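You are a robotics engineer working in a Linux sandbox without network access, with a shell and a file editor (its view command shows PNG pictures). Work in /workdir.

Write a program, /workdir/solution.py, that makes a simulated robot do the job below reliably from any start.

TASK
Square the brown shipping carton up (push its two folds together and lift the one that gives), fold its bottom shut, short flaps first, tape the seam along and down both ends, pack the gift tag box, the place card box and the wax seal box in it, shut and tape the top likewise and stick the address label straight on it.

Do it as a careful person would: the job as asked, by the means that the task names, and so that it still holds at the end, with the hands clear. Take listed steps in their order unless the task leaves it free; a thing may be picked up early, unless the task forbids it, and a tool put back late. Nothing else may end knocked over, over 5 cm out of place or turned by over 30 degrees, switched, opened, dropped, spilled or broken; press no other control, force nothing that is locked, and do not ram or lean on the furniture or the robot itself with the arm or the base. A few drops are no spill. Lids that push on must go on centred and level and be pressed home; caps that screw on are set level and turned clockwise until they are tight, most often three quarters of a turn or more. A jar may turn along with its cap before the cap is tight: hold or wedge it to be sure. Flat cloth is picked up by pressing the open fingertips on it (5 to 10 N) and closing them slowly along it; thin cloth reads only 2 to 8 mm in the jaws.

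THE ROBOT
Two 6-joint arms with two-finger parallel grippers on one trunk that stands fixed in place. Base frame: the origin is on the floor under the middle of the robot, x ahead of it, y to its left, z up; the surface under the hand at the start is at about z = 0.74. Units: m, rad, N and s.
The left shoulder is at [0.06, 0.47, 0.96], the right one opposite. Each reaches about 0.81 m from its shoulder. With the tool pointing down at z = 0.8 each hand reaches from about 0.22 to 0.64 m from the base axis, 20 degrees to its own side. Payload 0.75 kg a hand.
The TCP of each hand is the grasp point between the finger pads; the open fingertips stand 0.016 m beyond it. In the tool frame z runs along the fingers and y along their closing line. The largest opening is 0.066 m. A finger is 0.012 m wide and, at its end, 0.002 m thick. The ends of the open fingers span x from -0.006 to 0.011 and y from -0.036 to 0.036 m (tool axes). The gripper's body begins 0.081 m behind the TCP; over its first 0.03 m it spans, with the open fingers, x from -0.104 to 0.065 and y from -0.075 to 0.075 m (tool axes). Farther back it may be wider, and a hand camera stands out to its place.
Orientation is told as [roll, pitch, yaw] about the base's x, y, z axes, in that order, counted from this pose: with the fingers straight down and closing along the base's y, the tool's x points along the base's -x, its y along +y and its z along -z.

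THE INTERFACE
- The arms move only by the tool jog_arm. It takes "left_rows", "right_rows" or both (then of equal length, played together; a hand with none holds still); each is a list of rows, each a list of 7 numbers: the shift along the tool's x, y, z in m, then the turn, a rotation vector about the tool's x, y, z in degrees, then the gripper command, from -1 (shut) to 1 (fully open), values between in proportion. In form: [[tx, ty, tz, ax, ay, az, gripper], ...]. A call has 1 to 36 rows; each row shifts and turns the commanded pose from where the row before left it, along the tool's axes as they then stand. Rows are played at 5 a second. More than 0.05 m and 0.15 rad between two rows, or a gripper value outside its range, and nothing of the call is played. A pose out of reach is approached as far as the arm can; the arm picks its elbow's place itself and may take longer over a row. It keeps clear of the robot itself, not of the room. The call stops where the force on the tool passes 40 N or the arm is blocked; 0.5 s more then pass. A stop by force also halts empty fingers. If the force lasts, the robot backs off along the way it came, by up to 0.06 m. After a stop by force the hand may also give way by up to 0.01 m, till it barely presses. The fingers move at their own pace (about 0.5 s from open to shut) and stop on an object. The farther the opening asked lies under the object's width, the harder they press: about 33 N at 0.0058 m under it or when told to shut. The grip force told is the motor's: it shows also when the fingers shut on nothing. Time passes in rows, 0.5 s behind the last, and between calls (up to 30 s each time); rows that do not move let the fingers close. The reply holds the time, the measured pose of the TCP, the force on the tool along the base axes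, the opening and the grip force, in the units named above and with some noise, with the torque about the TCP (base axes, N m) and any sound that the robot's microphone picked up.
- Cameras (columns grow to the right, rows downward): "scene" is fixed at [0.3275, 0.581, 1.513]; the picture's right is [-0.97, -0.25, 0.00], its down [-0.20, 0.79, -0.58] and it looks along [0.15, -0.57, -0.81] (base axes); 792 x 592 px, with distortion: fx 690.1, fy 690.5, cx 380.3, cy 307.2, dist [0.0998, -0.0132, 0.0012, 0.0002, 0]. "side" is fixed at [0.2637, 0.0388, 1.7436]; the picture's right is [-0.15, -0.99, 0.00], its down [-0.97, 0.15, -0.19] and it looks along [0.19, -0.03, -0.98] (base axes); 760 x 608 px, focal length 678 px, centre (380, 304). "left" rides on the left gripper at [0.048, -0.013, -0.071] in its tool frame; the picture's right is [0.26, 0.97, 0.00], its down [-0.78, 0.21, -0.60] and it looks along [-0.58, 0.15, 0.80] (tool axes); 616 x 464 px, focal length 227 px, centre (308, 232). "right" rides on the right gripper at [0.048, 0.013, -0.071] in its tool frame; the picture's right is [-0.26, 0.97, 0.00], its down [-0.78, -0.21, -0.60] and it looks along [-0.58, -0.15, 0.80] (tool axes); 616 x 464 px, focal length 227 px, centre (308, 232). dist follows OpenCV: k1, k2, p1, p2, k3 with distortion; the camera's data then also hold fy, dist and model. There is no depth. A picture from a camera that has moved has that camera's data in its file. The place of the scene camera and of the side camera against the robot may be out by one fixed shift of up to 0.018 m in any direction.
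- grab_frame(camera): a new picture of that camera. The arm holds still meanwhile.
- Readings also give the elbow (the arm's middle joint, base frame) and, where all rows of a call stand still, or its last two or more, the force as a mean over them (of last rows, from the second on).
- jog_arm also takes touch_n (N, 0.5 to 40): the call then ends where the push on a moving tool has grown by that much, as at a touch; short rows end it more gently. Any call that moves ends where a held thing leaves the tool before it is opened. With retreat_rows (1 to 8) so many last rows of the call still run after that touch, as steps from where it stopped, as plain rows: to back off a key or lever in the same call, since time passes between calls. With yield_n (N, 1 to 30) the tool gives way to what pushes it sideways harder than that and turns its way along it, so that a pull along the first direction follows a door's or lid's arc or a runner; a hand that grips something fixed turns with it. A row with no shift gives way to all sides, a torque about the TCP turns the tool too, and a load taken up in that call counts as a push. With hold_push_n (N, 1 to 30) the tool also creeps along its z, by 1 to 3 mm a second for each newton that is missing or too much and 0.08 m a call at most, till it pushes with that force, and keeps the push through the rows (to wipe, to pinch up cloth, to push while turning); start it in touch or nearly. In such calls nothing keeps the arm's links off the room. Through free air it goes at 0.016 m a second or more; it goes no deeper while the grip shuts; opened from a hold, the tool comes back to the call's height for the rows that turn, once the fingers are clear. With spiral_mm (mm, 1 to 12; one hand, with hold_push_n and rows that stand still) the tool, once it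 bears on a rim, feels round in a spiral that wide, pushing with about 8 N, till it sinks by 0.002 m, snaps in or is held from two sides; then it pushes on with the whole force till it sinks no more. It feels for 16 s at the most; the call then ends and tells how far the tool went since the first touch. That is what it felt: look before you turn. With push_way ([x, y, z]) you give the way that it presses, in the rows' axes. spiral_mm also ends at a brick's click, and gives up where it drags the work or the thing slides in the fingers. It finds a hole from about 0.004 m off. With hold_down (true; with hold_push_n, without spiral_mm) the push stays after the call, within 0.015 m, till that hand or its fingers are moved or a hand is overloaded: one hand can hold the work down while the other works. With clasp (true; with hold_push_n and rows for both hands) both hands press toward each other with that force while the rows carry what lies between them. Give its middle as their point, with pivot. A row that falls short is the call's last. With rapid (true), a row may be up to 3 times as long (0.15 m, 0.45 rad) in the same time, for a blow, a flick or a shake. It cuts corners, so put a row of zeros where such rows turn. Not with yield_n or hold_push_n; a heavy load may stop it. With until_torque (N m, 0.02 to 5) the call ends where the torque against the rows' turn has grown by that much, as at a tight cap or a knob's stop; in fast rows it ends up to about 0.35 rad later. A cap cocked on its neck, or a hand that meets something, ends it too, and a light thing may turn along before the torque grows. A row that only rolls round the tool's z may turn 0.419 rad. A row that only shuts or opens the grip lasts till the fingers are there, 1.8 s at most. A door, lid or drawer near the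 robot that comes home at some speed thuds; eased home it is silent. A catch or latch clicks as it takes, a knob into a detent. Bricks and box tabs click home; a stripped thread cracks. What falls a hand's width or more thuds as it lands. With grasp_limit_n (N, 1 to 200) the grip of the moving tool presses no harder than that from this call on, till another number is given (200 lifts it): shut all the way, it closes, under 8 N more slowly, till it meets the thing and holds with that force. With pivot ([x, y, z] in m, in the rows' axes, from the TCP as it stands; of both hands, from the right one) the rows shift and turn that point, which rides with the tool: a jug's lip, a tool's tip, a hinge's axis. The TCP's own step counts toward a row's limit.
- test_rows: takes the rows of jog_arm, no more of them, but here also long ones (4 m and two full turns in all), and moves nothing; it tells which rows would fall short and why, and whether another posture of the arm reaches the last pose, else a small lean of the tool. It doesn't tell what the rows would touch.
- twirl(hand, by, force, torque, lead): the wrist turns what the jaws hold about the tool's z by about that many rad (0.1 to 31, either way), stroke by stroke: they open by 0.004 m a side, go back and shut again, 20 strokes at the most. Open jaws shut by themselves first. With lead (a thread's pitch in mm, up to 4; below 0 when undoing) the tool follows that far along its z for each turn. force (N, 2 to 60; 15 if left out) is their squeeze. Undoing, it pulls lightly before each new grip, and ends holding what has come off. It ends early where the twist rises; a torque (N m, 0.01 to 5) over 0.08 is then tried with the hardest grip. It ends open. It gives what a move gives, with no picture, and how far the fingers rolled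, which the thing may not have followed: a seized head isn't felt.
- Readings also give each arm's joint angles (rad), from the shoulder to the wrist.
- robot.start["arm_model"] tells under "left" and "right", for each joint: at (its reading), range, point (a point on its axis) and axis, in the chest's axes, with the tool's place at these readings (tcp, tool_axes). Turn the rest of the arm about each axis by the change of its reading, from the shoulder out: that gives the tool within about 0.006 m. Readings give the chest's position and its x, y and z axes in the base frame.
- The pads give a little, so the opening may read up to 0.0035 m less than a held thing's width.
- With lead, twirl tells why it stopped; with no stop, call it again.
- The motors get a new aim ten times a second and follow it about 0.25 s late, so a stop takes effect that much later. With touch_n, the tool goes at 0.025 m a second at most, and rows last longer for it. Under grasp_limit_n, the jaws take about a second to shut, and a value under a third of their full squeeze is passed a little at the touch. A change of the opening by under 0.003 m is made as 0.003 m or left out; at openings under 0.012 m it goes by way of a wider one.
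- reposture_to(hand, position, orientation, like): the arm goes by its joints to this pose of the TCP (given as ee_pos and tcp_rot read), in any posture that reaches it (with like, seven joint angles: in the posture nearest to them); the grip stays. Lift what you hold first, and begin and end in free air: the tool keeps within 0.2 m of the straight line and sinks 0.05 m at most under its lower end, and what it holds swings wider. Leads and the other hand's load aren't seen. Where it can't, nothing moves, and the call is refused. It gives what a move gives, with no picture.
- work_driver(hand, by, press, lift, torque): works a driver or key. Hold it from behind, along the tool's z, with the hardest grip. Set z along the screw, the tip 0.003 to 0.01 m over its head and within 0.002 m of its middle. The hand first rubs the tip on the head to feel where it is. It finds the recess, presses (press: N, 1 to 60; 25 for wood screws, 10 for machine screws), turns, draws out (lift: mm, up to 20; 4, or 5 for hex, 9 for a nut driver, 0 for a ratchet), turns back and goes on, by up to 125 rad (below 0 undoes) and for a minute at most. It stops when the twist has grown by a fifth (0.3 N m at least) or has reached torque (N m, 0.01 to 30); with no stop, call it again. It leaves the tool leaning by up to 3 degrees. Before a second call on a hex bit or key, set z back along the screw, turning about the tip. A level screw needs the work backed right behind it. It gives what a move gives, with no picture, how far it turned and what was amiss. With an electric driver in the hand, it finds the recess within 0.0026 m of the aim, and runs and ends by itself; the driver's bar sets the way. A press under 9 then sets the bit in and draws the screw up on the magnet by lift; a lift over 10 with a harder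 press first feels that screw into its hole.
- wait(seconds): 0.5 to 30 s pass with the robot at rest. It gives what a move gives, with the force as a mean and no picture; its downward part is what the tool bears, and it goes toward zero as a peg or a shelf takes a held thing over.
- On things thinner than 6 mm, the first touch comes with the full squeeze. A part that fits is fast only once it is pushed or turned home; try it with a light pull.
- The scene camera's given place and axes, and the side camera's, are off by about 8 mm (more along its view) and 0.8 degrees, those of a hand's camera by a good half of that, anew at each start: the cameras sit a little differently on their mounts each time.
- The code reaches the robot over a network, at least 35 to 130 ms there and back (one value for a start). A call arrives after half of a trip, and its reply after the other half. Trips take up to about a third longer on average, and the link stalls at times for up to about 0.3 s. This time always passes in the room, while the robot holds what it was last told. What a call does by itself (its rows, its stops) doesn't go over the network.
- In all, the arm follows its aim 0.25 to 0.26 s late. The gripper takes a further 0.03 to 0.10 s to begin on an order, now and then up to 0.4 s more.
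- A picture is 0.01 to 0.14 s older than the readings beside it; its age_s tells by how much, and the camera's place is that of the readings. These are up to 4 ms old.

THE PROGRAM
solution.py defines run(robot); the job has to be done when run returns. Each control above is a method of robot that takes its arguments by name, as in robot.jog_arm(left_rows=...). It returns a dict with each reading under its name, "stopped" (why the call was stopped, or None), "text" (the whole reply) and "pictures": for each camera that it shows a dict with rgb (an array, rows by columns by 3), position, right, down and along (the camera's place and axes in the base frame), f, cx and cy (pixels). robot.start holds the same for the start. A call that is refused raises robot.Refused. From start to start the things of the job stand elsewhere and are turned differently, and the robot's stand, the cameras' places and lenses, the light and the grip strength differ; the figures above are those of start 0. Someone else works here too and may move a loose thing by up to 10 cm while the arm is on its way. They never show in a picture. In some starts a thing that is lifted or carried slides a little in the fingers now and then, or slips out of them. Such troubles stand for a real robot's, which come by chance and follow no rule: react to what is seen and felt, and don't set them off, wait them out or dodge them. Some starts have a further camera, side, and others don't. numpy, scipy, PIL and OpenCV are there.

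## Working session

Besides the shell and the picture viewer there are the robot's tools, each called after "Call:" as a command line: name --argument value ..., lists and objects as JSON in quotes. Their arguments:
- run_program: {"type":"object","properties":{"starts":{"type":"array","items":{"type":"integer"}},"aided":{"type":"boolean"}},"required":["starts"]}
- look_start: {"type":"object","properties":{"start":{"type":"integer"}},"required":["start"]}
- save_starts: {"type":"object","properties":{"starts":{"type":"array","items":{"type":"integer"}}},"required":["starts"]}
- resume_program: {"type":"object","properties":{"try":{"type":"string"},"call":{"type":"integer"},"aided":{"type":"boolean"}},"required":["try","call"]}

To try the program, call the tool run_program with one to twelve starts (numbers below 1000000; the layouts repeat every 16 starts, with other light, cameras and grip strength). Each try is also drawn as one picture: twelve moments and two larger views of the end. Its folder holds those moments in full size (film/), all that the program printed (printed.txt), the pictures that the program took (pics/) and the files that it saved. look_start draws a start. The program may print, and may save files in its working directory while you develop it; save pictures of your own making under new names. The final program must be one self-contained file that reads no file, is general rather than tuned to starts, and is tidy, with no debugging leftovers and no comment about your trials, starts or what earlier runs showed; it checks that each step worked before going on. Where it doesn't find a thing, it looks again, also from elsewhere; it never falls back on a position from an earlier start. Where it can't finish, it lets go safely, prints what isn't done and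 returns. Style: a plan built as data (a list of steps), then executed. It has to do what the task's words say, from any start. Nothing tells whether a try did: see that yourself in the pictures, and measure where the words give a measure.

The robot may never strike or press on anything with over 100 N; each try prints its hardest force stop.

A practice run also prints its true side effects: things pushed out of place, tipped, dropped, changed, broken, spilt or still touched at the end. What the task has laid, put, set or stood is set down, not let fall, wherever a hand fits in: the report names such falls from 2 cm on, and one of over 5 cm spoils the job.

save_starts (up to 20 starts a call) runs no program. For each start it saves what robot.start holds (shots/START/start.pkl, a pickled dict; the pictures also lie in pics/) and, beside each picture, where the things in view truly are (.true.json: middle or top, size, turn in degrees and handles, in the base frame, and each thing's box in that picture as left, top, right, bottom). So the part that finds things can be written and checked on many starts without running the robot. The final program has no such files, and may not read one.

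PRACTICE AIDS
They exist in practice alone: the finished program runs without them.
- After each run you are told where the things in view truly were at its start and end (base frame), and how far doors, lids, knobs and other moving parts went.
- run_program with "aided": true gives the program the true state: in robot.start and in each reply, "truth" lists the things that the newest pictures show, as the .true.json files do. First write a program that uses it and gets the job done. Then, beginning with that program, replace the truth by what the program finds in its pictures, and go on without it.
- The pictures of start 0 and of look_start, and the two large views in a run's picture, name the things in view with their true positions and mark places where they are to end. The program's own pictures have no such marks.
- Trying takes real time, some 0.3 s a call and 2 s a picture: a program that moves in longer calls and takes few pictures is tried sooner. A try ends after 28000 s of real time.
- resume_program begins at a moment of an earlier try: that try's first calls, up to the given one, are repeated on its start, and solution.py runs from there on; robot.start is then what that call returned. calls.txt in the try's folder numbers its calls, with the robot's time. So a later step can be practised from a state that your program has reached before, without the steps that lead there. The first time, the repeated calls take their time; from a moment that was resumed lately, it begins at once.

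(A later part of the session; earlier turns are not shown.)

```bash
cd /workdir && cat src/z_dev.py dry.py mk last; cat e.py
```

```text
# ---- dev harness
import os, sys, pickle, time
np.set_printoptions(precision=4, suppress=True, linewidth=200)
LOG=[]; TRUTH={}; NCALL=[0]
def short(n): return n.replace('brown shipping carton','C').replace(' ','_')
class Spy:
    def __init__(s,robot): s._r=robot; s.start=robot.start; s.Refused=robot.Refused; s.rig=None; s.note(robot.start)
    def note(s,rep):
        for t in rep.get('truth',[]): TRUTH[short(t['name'])]=dict(t,call=NCALL[0])
    def __getattr__(s,name):
        def f(**kw):
            rep=getattr(s._r,name)(**kw); NCALL[0]+=1; s.note(rep)
            if rep['stopped']: print(f'[{NCALL[0]}] STOP',rep['stopped'][:110])
            extra=[l for l in rep['text'].split('\n') if not l.startswith(('stops so far','t:','left_','right_','chest','left joints','right joints','stopped','taken'))]
            if extra: print(f'[{NCALL[0]}]   >>',extra)
            LOG.append(dict(n=NCALL[0],name=name,state=state(s.rig) if s.rig else None,kw={k:v for k,v in kw.items() if not k.endswith('_rows')},hands=[k[:-5] for k in kw if k.endswith('_rows')],
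                rep={k:v for k,v in rep.items() if k!='pictures'},
                cams={k:{a:b for a,b in c.items() if a!='rgb'} for k,c in rep.get('pictures',{}).items()},
                arms={h:dict(aim=a.aim.copy(),trend=a.trend.copy(),bias=a.bias.copy(),cmd=(a.command.p,a.command.R),err=a.error.copy(),load=a.load,push=a.push.copy()) for h,a in s.rig.arms.items()} if s.rig else None))
            for k,c in rep.get('pictures',{}).items():
                os.makedirs('im',exist_ok=True); cv2.imwrite(f'im/{NCALL[0]:03d}_{k}.png',np.asarray(c['rgb'])[...,::-1])
            return rep
        return f
def plain(o):
    if isinstance(o,Arm): return {'@':'ArmRef','hand':o.hand}
    if type(o).__name__ in globals() and hasattr(o,'__dict__'): return {'@':type(o).__name__,**{k:plain(v) for k,v in o.__dict__.items()}}
    if isinstance(o,dict): return {k:plain(v) for k,v in o.items()}
    if isinstance(o,(list,tuple)): return type(o)(plain(v) for v in o)
    return o
def unplain(o,rig=None):
    if isinstance(o,dict):
        if o.get('@')=='ArmRef': return rig.arms[o['hand']]
        if '@' in o:
            x=object.__new__(globals()[o['@']]); x.__dict__.update({k:unplain(v,rig) for k,v in o.items() if k!='@'}); return x
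        return {k:unplain(v,rig) for k,v in o.items()}
    if isinstance(o,(list,tuple)): return type(o)(unplain(v,rig) for v in o)
    return o
def state(rig):
    return pickle.loads(pickle.dumps(dict(n=NCALL[0],truth=TRUTH,arms={h:plain(a.__dict__) for h,a in rig.arms.items()},rig=plain({k:v for k,v in rig.__dict__.items() if k not in('robot','reply','arms','left','right')}))))
def checkpoint(rig,name):
    pickle.dump(state(rig),open(f'ck_{name}.pkl','wb')); print(f'== checkpoint {name} call {NCALL[0]} t={rig.reply.get("t")}')
def restore(robot,path):
    if isinstance(path,tuple):
        import glob
        d=glob.glob(f'/workdir/runs/{path[0]:03d}_*')[0]; e=[e for e in pickle.load(open(d+'/log.pkl','rb')) if e['n']==path[1]][0]
        st=e.get('state')
        if st is None:
            st=pickle.load(open(sorted(glob.glob(d+'/ck_*.pkl'))[0],'rb')); st['n']=e['n']
            for h,a in e['arms'].items(): st['arms'][h].update(aim=a['aim'],trend=a['trend'],bias=a['bias'],command=plain(Pose(*a['cmd'])),push=a['push'],load=a['load'])
    else: st=pickle.load(open(path,'rb'))
    rig=object.__new__(Rig); rig.robot=robot; rig.arms={}; rig.reply=robot.start if robot else {}
    for h,d in st['arms'].items():
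        a=object.__new__(Arm); a.point=TIP; a.__dict__.update(unplain(d)); rig.arms[h]=a
    rig.left,rig.right=rig.arms['left'],rig.arms['right']; rig.__dict__.update(unplain(st['rig'],rig)); NCALL[0]=st['n']; TRUTH.update(st['truth'])
    if robot and 'left_ee_pos' in robot.start and robot.start.get('t'):
        for a in rig.arms.values(): a.read(robot.start)
    return rig
def say(rig,tag,*arms):
    for a in arms or rig.arms.values():
        p,g=a.pose,a.goal
        print(f"[{NCALL[0]} t={rig.reply['t']}] {tag} {a.hand[0]} tip{np.round(p(TIP),3)} e{np.round((p(TIP)-g(TIP))*1e3,1)} r{np.round(deg(rotvec(p.R@g.R.T)),1)} F{a.force} gap{a.opening}")
def tcarton(tag=''):
    c=TRUTH.get('C_inside'); n=max(v['call'] for v in TRUTH.values())
    print('   ',tag,c['top'],c['yaw'],' '.join(f"{k[2:].replace('_flap','').replace('_bottom','B').replace('_top','T').replace('_wall','W')}={v['now']:.0f}" for k,v in sorted(TRUTH.items()) if 'now' in v and v['call']>=n-1))
def draw(view,blocks,col=(255,0,0),k=1,im=None):
    if im is None: im=cv2.resize(view.rgb[...,::-1],None,fx=k,fy=k,interpolation=cv2.INTER_CUBIC)
    for pose,half in blocks:
        P=pose(CORNERS*half)
        if view.depth(P).min()<0.005: continue
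        uv=np.int32(((view.project(P)+0.5)*k-0.5)*16)
        for i in range(8):
            for j in range(i):
                if np.sum(CORNERS[i]!=CORNERS[j])==1: cv2.line(im,tuple(uv[i]),tuple(uv[j]),col,1,cv2.LINE_AA,4)
    return im
def crop(view,im,centre,size,k=1,out=480):
    uv=(view.project(centre)+0.5)*k; r=size/2*view.f[0]/view.depth(centre)*k
    M=np.array([[out/2/r,0,out/2-uv[0]*out/2/r],[0,out/2/r,out/2-uv[1]*out/2/r]])
    return cv2.warpAffine(im,M,(out,out),flags=cv2.INTER_CUBIC)
def snap(rig,*names):
    return [rig.look(n) for n in names or rig.fixed]
def run(robot):
    sys.stdout=open('out.txt','w',buffering=1)
    spy=Spy(robot)
    rig=restore(spy,RESUME) if RESUME else Rig(spy)
    spy.rig=rig
    try: main(rig)
    except Exception as e:
        import traceback; traceback.print_exc(file=sys.stdout)
    finally: pickle.dump(LOG,open('log.pkl','wb'))
RESUME=None
def ortho(view,origin,a,b,ra,rb,k=3000,grid=0.01):
    A=np.arange(ra[0],ra[1],1/k); B=np.arange(rb[1],rb[0],-1/k)
    P=origin+A[None,:,None]*a+B[:,None,None]*b
    uv=view.project(P).astype(np.float32); im=cv2.remap(np.ascontiguousarray(view.rgb[...,::-1]),uv[...,0],uv[...,1],cv2.INTER_CUBIC)
    if grid:
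        ov=im.copy()
        for t in np.arange(np.ceil(ra[0]/grid),ra[1]/grid):
            x=int((t*grid-ra[0])*k); cv2.line(ov,(x,0),(x,im.shape[0]),(255,0,0) if t%5 else (0,0,255),1)
            if t%2==0: cv2.putText(im,f'{t*grid*1000:.0f}',(x-12,12),0,0.4,(0,0,255)); cv2.putText(ov,f'{t*grid*1000:.0f}',(x-12,12),0,0.4,(0,0,255))
        for t in np.arange(np.ceil(rb[0]/grid),rb[1]/grid):
            y=int((rb[1]-t*grid)*k); cv2.line(ov,(0,y),(im.shape[1],y),(255,0,0) if t%5 else (0,0,255),1)
            if t%2==0: cv2.putText(im,f'{t*grid*1000:.0f}',(0,y+4),0,0.4,(0,0,255)); cv2.putText(ov,f'{t*grid*1000:.0f}',(0,y+4),0,0.4,(0,0,255))
        im=cv2.addWeighted(im,0.7,ov,0.3,0)
    return im

SHOTS=[]
def shot(rig,name,centre,size=0.2,tag='',out=380,flip=False):
    v=rig.look(name); im=crop(v,np.ascontiguousarray(v.rgb[...,::-1]),np.asarray(centre,float),size,1,out)
    if flip: im=np.ascontiguousarray(im[::-1,::-1])
    cv2.putText(im,f'{NCALL[0]} {tag}',(4,16),0,0.5,(0,0,255),2); SHOTS.append(im)
    S=SHOTS+[np.zeros_like(im)]*(-len(SHOTS)%4); cv2.imwrite('shots.png',np.vstack([np.hstack(S[i:i+4]) for i in range(0,len(S),4)])); return v
def lying(x): return level(x)+CARD*EZ
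def tilt(d,t): return d*np.sin(rad(t))-EZ*np.cos(rad(t))
def show(views,blocks,centre,size=0.45,tag='',out=380):
    for v in views:
        im=crop(v,draw(v,blocks,k=2),np.asarray(centre,float),size,2,out)
        cv2.putText(im,f'{NCALL[0]} {tag}',(4,16),0,0.5,(0,0,255),2); SHOTS.append(im)
    S=SHOTS+[np.zeros_like(im)]*(-len(SHOTS)%4); cv2.imwrite('shots.png',np.vstack([np.hstack(S[i:i+4]) for i in range(0,len(S),4)]))
def cs(c): return f'{c.stance} {np.round(c.x[:2],4)} {np.round(deg(c.x[2:]),1)}'
def keep(views,name): pickle.dump([plain({k:v for k,v in dict(name=w.name,rgb=w.rgb,f=w.f,c=w.c,dist=w.dist,pose=w.pose,white=w.white).items()}) for w in views],open(f'views_{name}.pkl','wb'))
def kept(path):
    out=[]
    for d in unplain(pickle.load(open(path,'rb'))): out.append(View(d['name'],dict(rgb=d['rgb'],f=d['f'][0],fy=d['f'][1],cx=d['c'][0],cy=d['c'][1],dist=d['dist']),d['pose'],d['white']))
    return out

def gunpose(p,phi,t):
    a=-(np.cos(rad(phi))*t+np.sin(rad(phi))*EZ); c=np.cross(EZ,t)
    Rg=np.column_stack([a,np.cross(c,a),c]); return Pose(p-Rg@ROLLER,Rg)@GUN_HOLD
def opening(a): return 0.002+0.064*(a.grip+1)/2
def clr(rig,blocks,tag='',gun=True):
    L,R=rig.left,rig.right
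    A=arm_blocks(L,L.aim,0.022 if gun else opening(L)); B=arm_blocks(R,R.aim,opening(R)); G=placed(L.goal@GUN_HOLD.inv(),GUN_BLOCKS) if gun else []
    print(f'   clr {tag} LR {clearance(A+G,B)*1e3:.0f} Lc {clearance(A[8:],blocks)*1e3:.0f} Rc {clearance(B[8:],blocks)*1e3:.0f}',f'Gc {clearance(G[:6]+G[7:],blocks)*1e3:.0f}' if gun else '','qL',np.round(deg(L.aim)),'qR',np.round(deg(R.aim)))
def tgun(rig,tag=''):
    g=TRUTH['red_tape_gun']; P=rig.left.pose@GUN_HOLD.inv(); print('   gun',tag,np.round((np.array(g['centre'])-P((-0.035,-0.014,0)))*1e3),g['yaw'],g['tilt'],'roller',np.round(P(ROLLER),4))
# kinematic dry run of solution.py (RESUME runs only): arms reach their aim exactly
import sys,os,io
os.makedirs('/tmp/dry',exist_ok=True)
ns={}; exec(compile(open('/workdir/solution.py').read(),'solution.py','exec'),ns); os.chdir('/tmp/dry')
np=ns['np']; import pickle
START=pickle.load(open('/workdir/shots/15/start.pkl','rb'))
class Fake:
    start=START; Refused=Exception; t=0
    def rep(s,pics={}):
        r=dict(stopped=None,text='',t=round(s.t,1),pictures=pics)
        for h,a in rig.arms.items():
            p=ns['forward'](h,a.aim); r[h+'_ee_pos']=p.p; r[h+'_tcp_rot']=ns['Rotation'].from_matrix(p.R@ns['DOWN']).as_euler('xyz')
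            r[h+'_joint angles']=np.insert(a.aim,2,0); r[h+'_finger_gap']=0.02; r[h+'_wrist_force']=[0,0,0]; r[h+'_wrist_torque']=[0,0,0]; r[h+'_grip_force']=0
        return r
    def jog_arm(s,**k): s.t+=0.6+0.2*len(k.get('left_rows') or k.get('right_rows')); return s.rep()
    def wait(s,seconds): s.t+=seconds; return s.rep()
    def reposture_to(s,**k): return s.rep()
    def grab_frame(s,camera): return s.rep({camera:START['pictures'][camera]})
rig=ns['restore'](Fake(),ns['RESUME']); rig.reply=rig.robot.rep()
out=sys.stdout
if '-v' not in sys.argv: sys.stdout=io.StringIO()
try: ns['main'](rig); print('dry ok, t=',rig.robot.t,file=out)
except Exception:
    import traceback; print(''.join(traceback.format_exc().splitlines(True)[3:])[-900:],file=out)
#!/bin/bash
cd /workdir; cat src/[a-y]_*.py src/z_dev.py > lib.py; cat lib.py "$@" > solution.py; python3 -m py_compile solution.py
#!/bin/bash
cd /workdir; for d in $(ls -d runs/* | tail -${1:-1}); do echo "## $d"; cut -c1-${W:-200} $d/out.txt; cp $d/shots.png v/s.png 2>/dev/null; done
RESUME='/workdir/runs/053_start15/ck_upright.pkl'
def main(rig):
    L,R=rig.left,rig.right
    c=Carton('upright',rig.cx); off=vec(0.0055,-0.003,0)
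    for name,ub,sig in (('gift_tag_box',0.056,18),('place_card_box',-0.054,-18),('wax_seal_box',0,0)):
        t=TRUTH[name]; size=vec(*t['size']); yaw=rad(t['yaw']); g=26
        wb=0.075-0.008-size[1]/2; d=0.042-wb
        hold=tips_at(vec(0,d,size[2]/2-0.012),aim(slant(EY,g),-EY))
        opts=[Pose(vec(*t['centre'])+off,rot((yaw+k*np.pi)*EZ))@hold for k in (0,1)]
        opts=[(P,R.solve(P,vec(0,0,0,0,1.3,0))) for P in opts]; print([None if q is None else np.round(deg(q)) for _,q in opts])
        P,q=max([o for o in opts if o[1] is not None],key=lambda o:o[1][2]+0.3*o[1][4])
        R.grip=1
        rig.swing({R:R.solve(P+vec(-0.03,0,0.12),q)}); rig.move({R:P+0.03*EZ}); rig.settle(R); rig.move({R:P},0.08); say(rig,'at',R)
        rig.grip({R:-1},6,grasp_limit_n=12); say(rig,'grip',R); print(rig.reply['right_grip_force'])
        rig.move({R:[P+0.04*EZ,P+vec(-0.09,0,0.2)]})
        def put(ub,sig,h,dw=0):
            s=rad(sig); zc=0.7475+size[0]/2*abs(np.sin(s))+size[2]/2*np.cos(s)-TABLE+h
            return c.level@Pose(vec(ub,wb+dw,zc),rot(-s*EY))@hold
        rig.swing({R:R.solve(put(0,-12,0.185),vec(0,0,0,0,1.3,0))})
        rig.move({R:[put(0,-8,0.12),put(ub*0.6,sig,0.06)]},0.15); rig.settle(R); say(rig,'in',R); shot(rig,'side',c.level.p+0.1*EZ,0.4,'in')
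        rig.move({R:put(ub,sig,0.03)},0.06); say(rig,'30',R); tcarton()
        for h in (0.02,0.01,0.002):
            rig.move({R:put(ub,sig,h)},0.04); say(rig,f'{h}',R); tcarton()
        shot(rig,'scene',c.level.p+0.1*EZ,0.4,'down'); shot(rig,'right',R.pose.p,0.2,'down',flip=True); print(TRUTH[name])
        rig.grip({R:min(1,(size[0]+0.008-0.002)/0.032-1)},3); say(rig,'open',R)
        rig.move({R:[put(ub*0.8,sig,0.03),put(ub*0.6,sig,0.06),put(0,-8,0.12),put(0,-12,0.17)]},0.1)
        rig.swing({R:watching(R,c.level.p)})
        shot(rig,'side',c.level.p+0.05*EZ,0.3,'out'); print(TRUTH[name]); tcarton()
    checkpoint(rig,'packed')
```

```bash
cd /workdir && for r in 040 042 043; do echo "#### $r"; sed -n '/^RESUME=.*[0-9a-z]/,$p' runs/${r}_*/solution.py | awk 'f||/^RESUME=[^N]/{f=1;print}'; done
```

```text
#### 040
RESUME='/workdir/runs/039_start15/ck_stand.pkl'
def main(rig):
    L,R=rig.left,rig.right
    c=Carton('upturned',rig.cx)
    Hs={L:c.hinge(3),R:c.hinge(1)}
    def at(a,th,r=None,off=0):
        H=Hs[a]; t=rad(th); r=np.interp(th,[0,90,140],[0.062,0.055,0.045])
        p=H(r*vec(np.sin(t),0,np.cos(t))+(CARD/2+0.002+off)*vec(-np.cos(t),0,np.sin(t)))
        return tips_at(p,aim(slant(H.R[:,0],np.interp(th,[0,60,130],[40,35,12])),-c.w))
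    for a in Hs: a.grip=-1
    rig.swing({a:at(a,0,off=0.03)+0.05*EZ for a in Hs}); rig.move({a:at(a,0,off=0.015) for a in Hs}); rig.settle(L,R)
    for lo,hi in ((-10,30),(30,60),(60,90),(90,120),(120,145)):
        rig.move({a:[at(a,t) for t in np.arange(lo+5,hi+1,5)] for a in Hs},0.1); say(rig,f'th{hi}'); shot(rig,'scene',vec(0.45,0.03,0.9),0.4,f'{hi}'); tcarton()
    rig.call('wait',seconds=6); say(rig,'held'); tcarton()
    rig.move({a:at(a,145)+0.1*EZ for a in Hs},0.1); tcarton()
    views=survey(rig,vec(0.45,0.02)); tcarton()
    c,s=Carton('upturned',np.r_[c.x[:4],0,rad(90),0,rad(90)]).fitted(views,[0.01,0.01,0.1,0.1,0.05,0.2,0.05,0.2]); print(cs(c),s)
    show(views[:3],c.blocks(),vec(0.45,0.02,0.85))
    rig.cx=c.x; checkpoint(rig,'short')
#### 042
RESUME='/workdir/runs/040_start15/ck_short.pkl'
def main(rig):
    L,R=rig.left,rig.right
    c=Carton('upturned',rig.cx)
    Hs={L:c.hinge(3),R:c.hinge(1)}
    def at(a,th,off=0):
        H=Hs[a]; t=rad(th); r=0.046
        p=H(r*vec(np.sin(t),0,np.cos(t))+(CARD/2+0.002+off)*vec(-np.cos(t),0,np.sin(t)))
        return tips_at(p,aim(slant(H.R[:,0],np.interp(th,[80,140],[20,6])),-c.w))
    for a in Hs: a.grip=-1
    rig.swing({a:at(a,80,off=0.1) for a in Hs}); rig.move({a:at(a,80,off=0.015) for a in Hs}); rig.settle(L,R)
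    for lo,hi,F in ((75,120,5),(120,140,6),(140,150,7),(150,155,9)):
        t=rad(hi)
        for a in Hs: a.push=F*(np.cos(t)*Hs[a].R[:,0]-np.sin(t)*EZ)
        rig.move({a:[at(a,t) for t in np.arange(lo+5,hi+1,5)] for a in Hs},0.1); say(rig,f'th{hi}'); shot(rig,'scene',vec(0.45,0.03,0.9),0.4,f'{hi}'); tcarton()
    rig.call('wait',seconds=20); say(rig,'held'); tcarton()
    for a in Hs: a.push=0*EZ
    rig.move({a:[at(a,120),at(a,80),at(a,80,0.1)] for a in Hs},0.1); tcarton()
    views=survey(rig,vec(0.45,0.02)); tcarton()
    c,s=Carton('upturned',np.r_[c.x[:4],0,rad(90),0,rad(90)]).fitted(views,[0.01,0.01,0.1,0.1,0.05,0.2,0.05,0.2]); print(cs(c),s)
    show(views[:3],c.blocks(),vec(0.45,0.02,0.85))
    rig.cx=c.x; checkpoint(rig,'short')
#### 043
RESUME='/workdir/runs/042_start15/ck_short.pkl'
def main(rig):
    L,R=rig.left,rig.right
    c=Carton('upturned',rig.cx)
    Hs={L:c.hinge(2),R:c.hinge(0)}
    def at(a,th,r=None,off=0):
        H=Hs[a]; t=rad(th); r=np.interp(th,[0,90],[0.064,0.058])
        p=H(r*vec(np.sin(t),0,np.cos(t))+(CARD/2+0.005*np.cos(t)+0.002+off)*vec(-np.cos(t),0,np.sin(t)))-a.side*c.u*np.interp(th,[30,90],[0,0.025])
        return tips_at(p,aim(slant(a.side*c.u,42),-c.w))
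    for a in Hs: a.grip=-1
    rig.swing({a:at(a,0,off=0.02)+0.06*EZ for a in Hs}); rig.move({a:at(a,0,off=0.015) for a in Hs}); rig.settle(L,R)
    for lo,hi in ((-5,15),(15,30),(30,60),(60,90),(90,100)):
        t=rad(hi)
        for a in Hs: a.push=5*(np.cos(t)*Hs[a].R[:,0]-np.sin(t)*EZ)
        rig.move({a:[at(a,t) for t in np.arange(lo+5,hi+1,5)] for a in Hs},0.1); say(rig,f'th{hi}'); shot(rig,'scene',vec(0.45,0.03,0.9),0.4,f'{hi}'); tcarton()
        if max(norm(a.pose.p-a.goal.p) for a in Hs)>0.025: break
    rig.call('wait',seconds=8); say(rig,'held'); tcarton()
    for a in Hs: a.push=0*EZ
    rig.move({a:[at(a,t) for t in (90,75,60,45,30)]+[at(a,30)+0.05*EZ] for a in Hs},0.1); tcarton()
    views=survey(rig,vec(0.45,0.02)); tcarton()
    c,s=Carton('upturned',np.r_[c.x[:4],rad(50),rad(90),rad(50),rad(90)]).fitted(views,[0.01,0.01,0.1,0.1,0.2,0.01,0.2,0.01]); print(cs(c),s)
    show(views[:3],c.blocks(),vec(0.45,0.02,0.85))
    rig.cx=c.x; checkpoint(rig,'long')
```

```bash
cd /workdir && for r in 044 045 046 047; do echo "#### $r"; sed -n '/^RESUME=.*[0-9a-z]/,$p' runs/${r}_*/solution.py | awk 'f||/^RESUME=[^N]/{f=1;print}'; done
```

```text
#### 044
RESUME='/workdir/runs/043_start15/ck_long.pkl'
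def main(rig):
    L,R=rig.left,rig.right; H=GUN_HOLD
    c=Carton('upturned',rig.cx); u,w=c.u,c.w; t=-u
    shut=Carton('upturned',np.r_[c.x[:4],[rad(90)]*4]).blocks()
    top=c.level.p+(c.rim+CARD/2)*EZ
    G=Pose(vec(0.594,0.295,0.769),rot(rad(-90)*EZ))
    L.grip=0.4
    rig.swing({L:G@H+0.12*EZ}); rig.move({L:G@H+0.045*EZ}); rig.settle(L); rig.move({L:G@H},0.1)
    rig.grip({L:-1},4); say(rig,'shut',L)
    L.load=(0.4,H.inv()((-0.005,-0.008,-0.003))); L.point=H.inv()(ROLLER)
    rig.move({L:G@H+0.25*EZ},0.15)
    rig.swing({L:gunpose(top+0.12*EZ-0.1*u,40,t)}); clr(rig,c.blocks(),'up')
    R.grip=-1
    RR=aim(slant(w,68),EZ); E=vec(-0.001,0,0.016)
    def hold(du,h,dw=0.028): return Pose(top+du*u+dw*w+h*EZ-RR@E,RR)
    rig.swing({R:R.solve(hold(-0.04,0.075,-0.03)+0.1*u,vec(0,0,0,-1.5,1.2,-1.5))}); clr(rig,c.blocks(),'R')
    rig.move({R:hold(-0.04,0.06)}); rig.settle(R); R.point=vec(-0.012,0,-0.012); R.push=-12*EZ
    rig.move({R:hold(-0.04,0.0)},0.05); say(rig,'hold',R); clr(rig,shut,'hold'); shot(rig,'scene',top,0.4,'hold'); tcarton()
    rig.move({L:gunpose(top+0.11*EZ+0.13*u,45,t)}); clr(rig,shut,'over')
    rig.move({L:gunpose(top+0.03*EZ+0.145*u,56,t)},0.1); rig.settle(L); clr(rig,shut,'56'); say(rig,'ready'); 
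    shot(rig,'scene',top,0.4,'ready'); shot(rig,'side',top,0.4,'ready'); shot(rig,'right',top+0.1*u,0.3,'ready',flip=True); tgun(rig); tcarton()
    checkpoint(rig,'ready')
    rig.move({L:gunpose(top-0.018*EZ+0.135*u,56,t)},0.05); say(rig,'beside',L); clr(rig,shut,'beside')
    L.push=5*t; rig.move({L:gunpose(top-0.018*EZ+0.12*u,56,t)},0.03); say(rig,'wall',L); tgun(rig); tcarton(); shot(rig,'side',top+0.1*u,0.25,'wall')
    rig.move({L:gunpose(top-0.0*EZ+0.12*u,56,t)},0.03); say(rig,'edge',L); tgun(rig)
    for a in (30,60,90):
        n=np.cos(rad(a))*u+np.sin(rad(a))*EZ; L.push=-6*n
        rig.move({L:gunpose(top+0.104*u-0.002*EZ+0.014*n,56,t)},0.03)
    say(rig,'top',L); tgun(rig); shot(rig,'right',top+0.1*u,0.25,'top',flip=True)
    rig.move({L:gunpose(top+0.05*u+0.012*EZ,56,t)},0.04); say(rig,'along',L); clr(rig,shut,'along'); tgun(rig); tcarton()
    shot(rig,'right',top+0.08*u,0.25,'along',flip=True); shot(rig,'side',top+0.08*u,0.25,'along')
    checkpoint(rig,'along')
#### 045
RESUME='/workdir/runs/044_start15/ck_along.pkl'
def main(rig):
    L,R=rig.left,rig.right; H=GUN_HOLD
    c=Carton('upturned',np.r_[0.435,0.038,rad(-76),rad(87.4),[rad(90)]*4]); u,w=c.u,c.w; t=-u
    shut=c.blocks()
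    top=c.level.p+(c.rim+CARD/2)*EZ
    RR=aim(slant(w,68),EZ); E=vec(-0.001,0,0.016)
    def hold(du,h,dw=0.028): return Pose(top+du*u+dw*w+h*EZ-RR@E,RR)
    L.push=-10*EZ; rig.move({L:gunpose(top+0.06*u+0.012*EZ,56,t)},0.04)
    R.push=0*EZ; rig.move({R:hold(-0.03,0.02)},0.05); tcarton('holder off'); clr(rig,shut,'off')
    rig.move({R:hold(-0.03,0.02,-0.06)},0.1); clr(rig,shut,'back'); shot(rig,'scene',top,0.3,'off')
    rig.move({R:hold(0.06,0.02,-0.06)},0.1); clr(rig,shut,'right')
    L.push=-10*EZ+2*t
    for s,phi in ((0,50),(-0.08,42)):
        rig.move({L:gunpose(top+s*u+0.012*EZ,phi,t)},0.04); say(rig,'along',L); clr(rig,shut,'along'); tgun(rig); tcarton()
    shot(rig,'side',top,0.3,'along'); shot(rig,'right',top,0.4,'along',flip=True)
    rig.move({R:hold(0.06,0.015)},0.1); R.push=-14*EZ; rig.move({R:hold(0.06,0)},0.05); clr(rig,shut,'hold'); tcarton()
    rig.move({L:gunpose(top-0.104*u+0.012*EZ,42,t)},0.04)
    for a in (30,60,90):
        n=np.sin(rad(a))*t+np.cos(rad(a))*EZ; L.push=-5*n+2*np.cross(np.cross(EZ,t),n)
        rig.move({L:gunpose(top+0.104*t-0.002*EZ+0.016*n,42,t)},0.03)
    say(rig,'corner',L); tgun(rig); tcarton(); shot(rig,'scene',top+0.1*t,0.25,'corner')
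    rig.move({L:gunpose(top+0.12*t-0.045*EZ,42,t)},0.03); say(rig,'down',L); tgun(rig); tcarton(); clr(rig,shut,'down'); shot(rig,'scene',top+0.1*t,0.25,'down')
    checkpoint(rig,'down')
    for phi in (55,68,80):
        rig.move({L:gunpose(top+(0.12+0.0003*(phi-50))*t-0.045*EZ,phi,t)},0.05); say(rig,f'phi{phi}',L); tgun(rig); tcarton(); clr(rig,shut,'cut'); shot(rig,'scene',top+0.1*t,0.25,f'phi{phi}')
#### 046
RESUME='/workdir/runs/045_start15/ck_down.pkl'
def main(rig):
    L,R=rig.left,rig.right; H=GUN_HOLD
    c=Carton('upturned',np.r_[0.435,0.038,rad(-76),rad(87.4),[rad(90)]*4]); u,w=c.u,c.w; t=-u
    shut=c.blocks()
    top=c.level.p+(c.rim+CARD/2)*EZ
    RR=aim(slant(w,68),EZ); E=vec(-0.001,0,0.016)
    def hold(du,h,dw=0.028): return Pose(top+du*u+dw*w+h*EZ-RR@E,RR)
    for phi in (48,55):
        rig.move({L:gunpose(top+(0.12+0.0003*(phi-50))*t-0.045*EZ,phi,t)},0.05); say(rig,f'phi{phi}',L)
    L.push=0*t; rig.move({L:[gunpose(top+0.15*t-0.04*EZ,55,t),gunpose(top+0.16*t+0.06*EZ+0.05*w,50,t)]},0.1)
    R.push=0*t; rig.move({R:[hold(0.06,0.03),hold(0.1,0.05,-0.04)]},0.1); tcarton()
    G=Pose(vec(0.594,0.295,0.769),rot(rad(-90)*EZ))
    L.point=TIP
    rig.swing({L:G@H+0.15*EZ,R:watching(R,top)}); rig.move({L:G@H+0.02*EZ},0.1); rig.settle(L); rig.move({L:G@H+0.0*EZ},0.05); L.load=(0,L.load[1]); rig.grip({L:-1}); say(rig,'put',L)
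    rig.grip({L:0.4},3); rig.move({L:G@H+0.12*EZ},0.1)
    views=survey(rig,top); tcarton(); keep(views,'taped')
    c,s=c.fitted(views,[0.01,0.01,0.1,0.1,0.01,0.01,0.01,0.01]); print(cs(c),s); top=c.level.p+(c.rim+CARD/2)*EZ
    rig.cx=c.x; checkpoint(rig,'taped')
    ims=[]
    for a in (L,R):
        rig.swing({a:watching(a,top)+(-0.12*EZ-0.05*a.side*u+0.08*w)}); v=rig.look(a.hand)
        ims.append(ortho(v,top-a.side*0.1085*c.u,-a.side*c.w,EZ,(-0.09,0.09),(-0.12,0.02),k=3500))
    ims.append(cv2.resize(ortho(views[1],top,c.u,c.w,(-0.13,0.13),(-0.1,0.1),k=2450),(637,ims[0].shape[0])))
    cv2.imwrite('shots.png',np.hstack(ims))
#### 047
RESUME=(45,208)
def main(rig):
    L,R=rig.left,rig.right; H=GUN_HOLD
    c=Carton('upturned',np.r_[0.4338,0.0373,rad(-76),rad(87.4),[rad(90)]*4]); u,w=c.u,c.w; t=-u
    shut=c.blocks()
    top=c.level.p+(c.rim+CARD/2)*EZ
    for a in (30,60,90):
        n=np.sin(rad(a))*t+np.cos(rad(a))*EZ; L.push=-10*n+2*np.cross(np.cross(EZ,t),n)
        rig.move({L:gunpose(top+0.105*t-0.002*EZ+0.0155*n,38,t)},0.03)
    say(rig,'corner',L); tgun(rig); tcarton()
    rig.move({L:gunpose(top+0.121*t-0.045*EZ,38,t)},0.03); say(rig,'down',L); tgun(rig); tcarton(); clr(rig,shut,'down')
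    def peek(phi):
        L.push=0*t; rig.move({L:gunpose(top+0.15*t-0.045*EZ,phi,t)},0.05); shot(rig,'scene',top+0.1*t,0.2,'peek'); shot(rig,'left',top+0.1*t,0.2,'peek')
    peek(38)
    rig.move({L:gunpose(top+0.135*t-0.005*EZ,38,t)},0.05); rig.move({L:gunpose(top+0.135*t-0.005*EZ,29,t)},0.05); clr(rig,shut,'14')
    L.push=-8*t; rig.move({L:gunpose(top+0.121*t-0.005*EZ,29,t)},0.03); say(rig,'on',L)
    rig.move({L:gunpose(top+0.121*t-0.045*EZ,29,t)},0.03); say(rig,'down',L); tgun(rig); tcarton(); clr(rig,shut,'down')
    peek(38)
```

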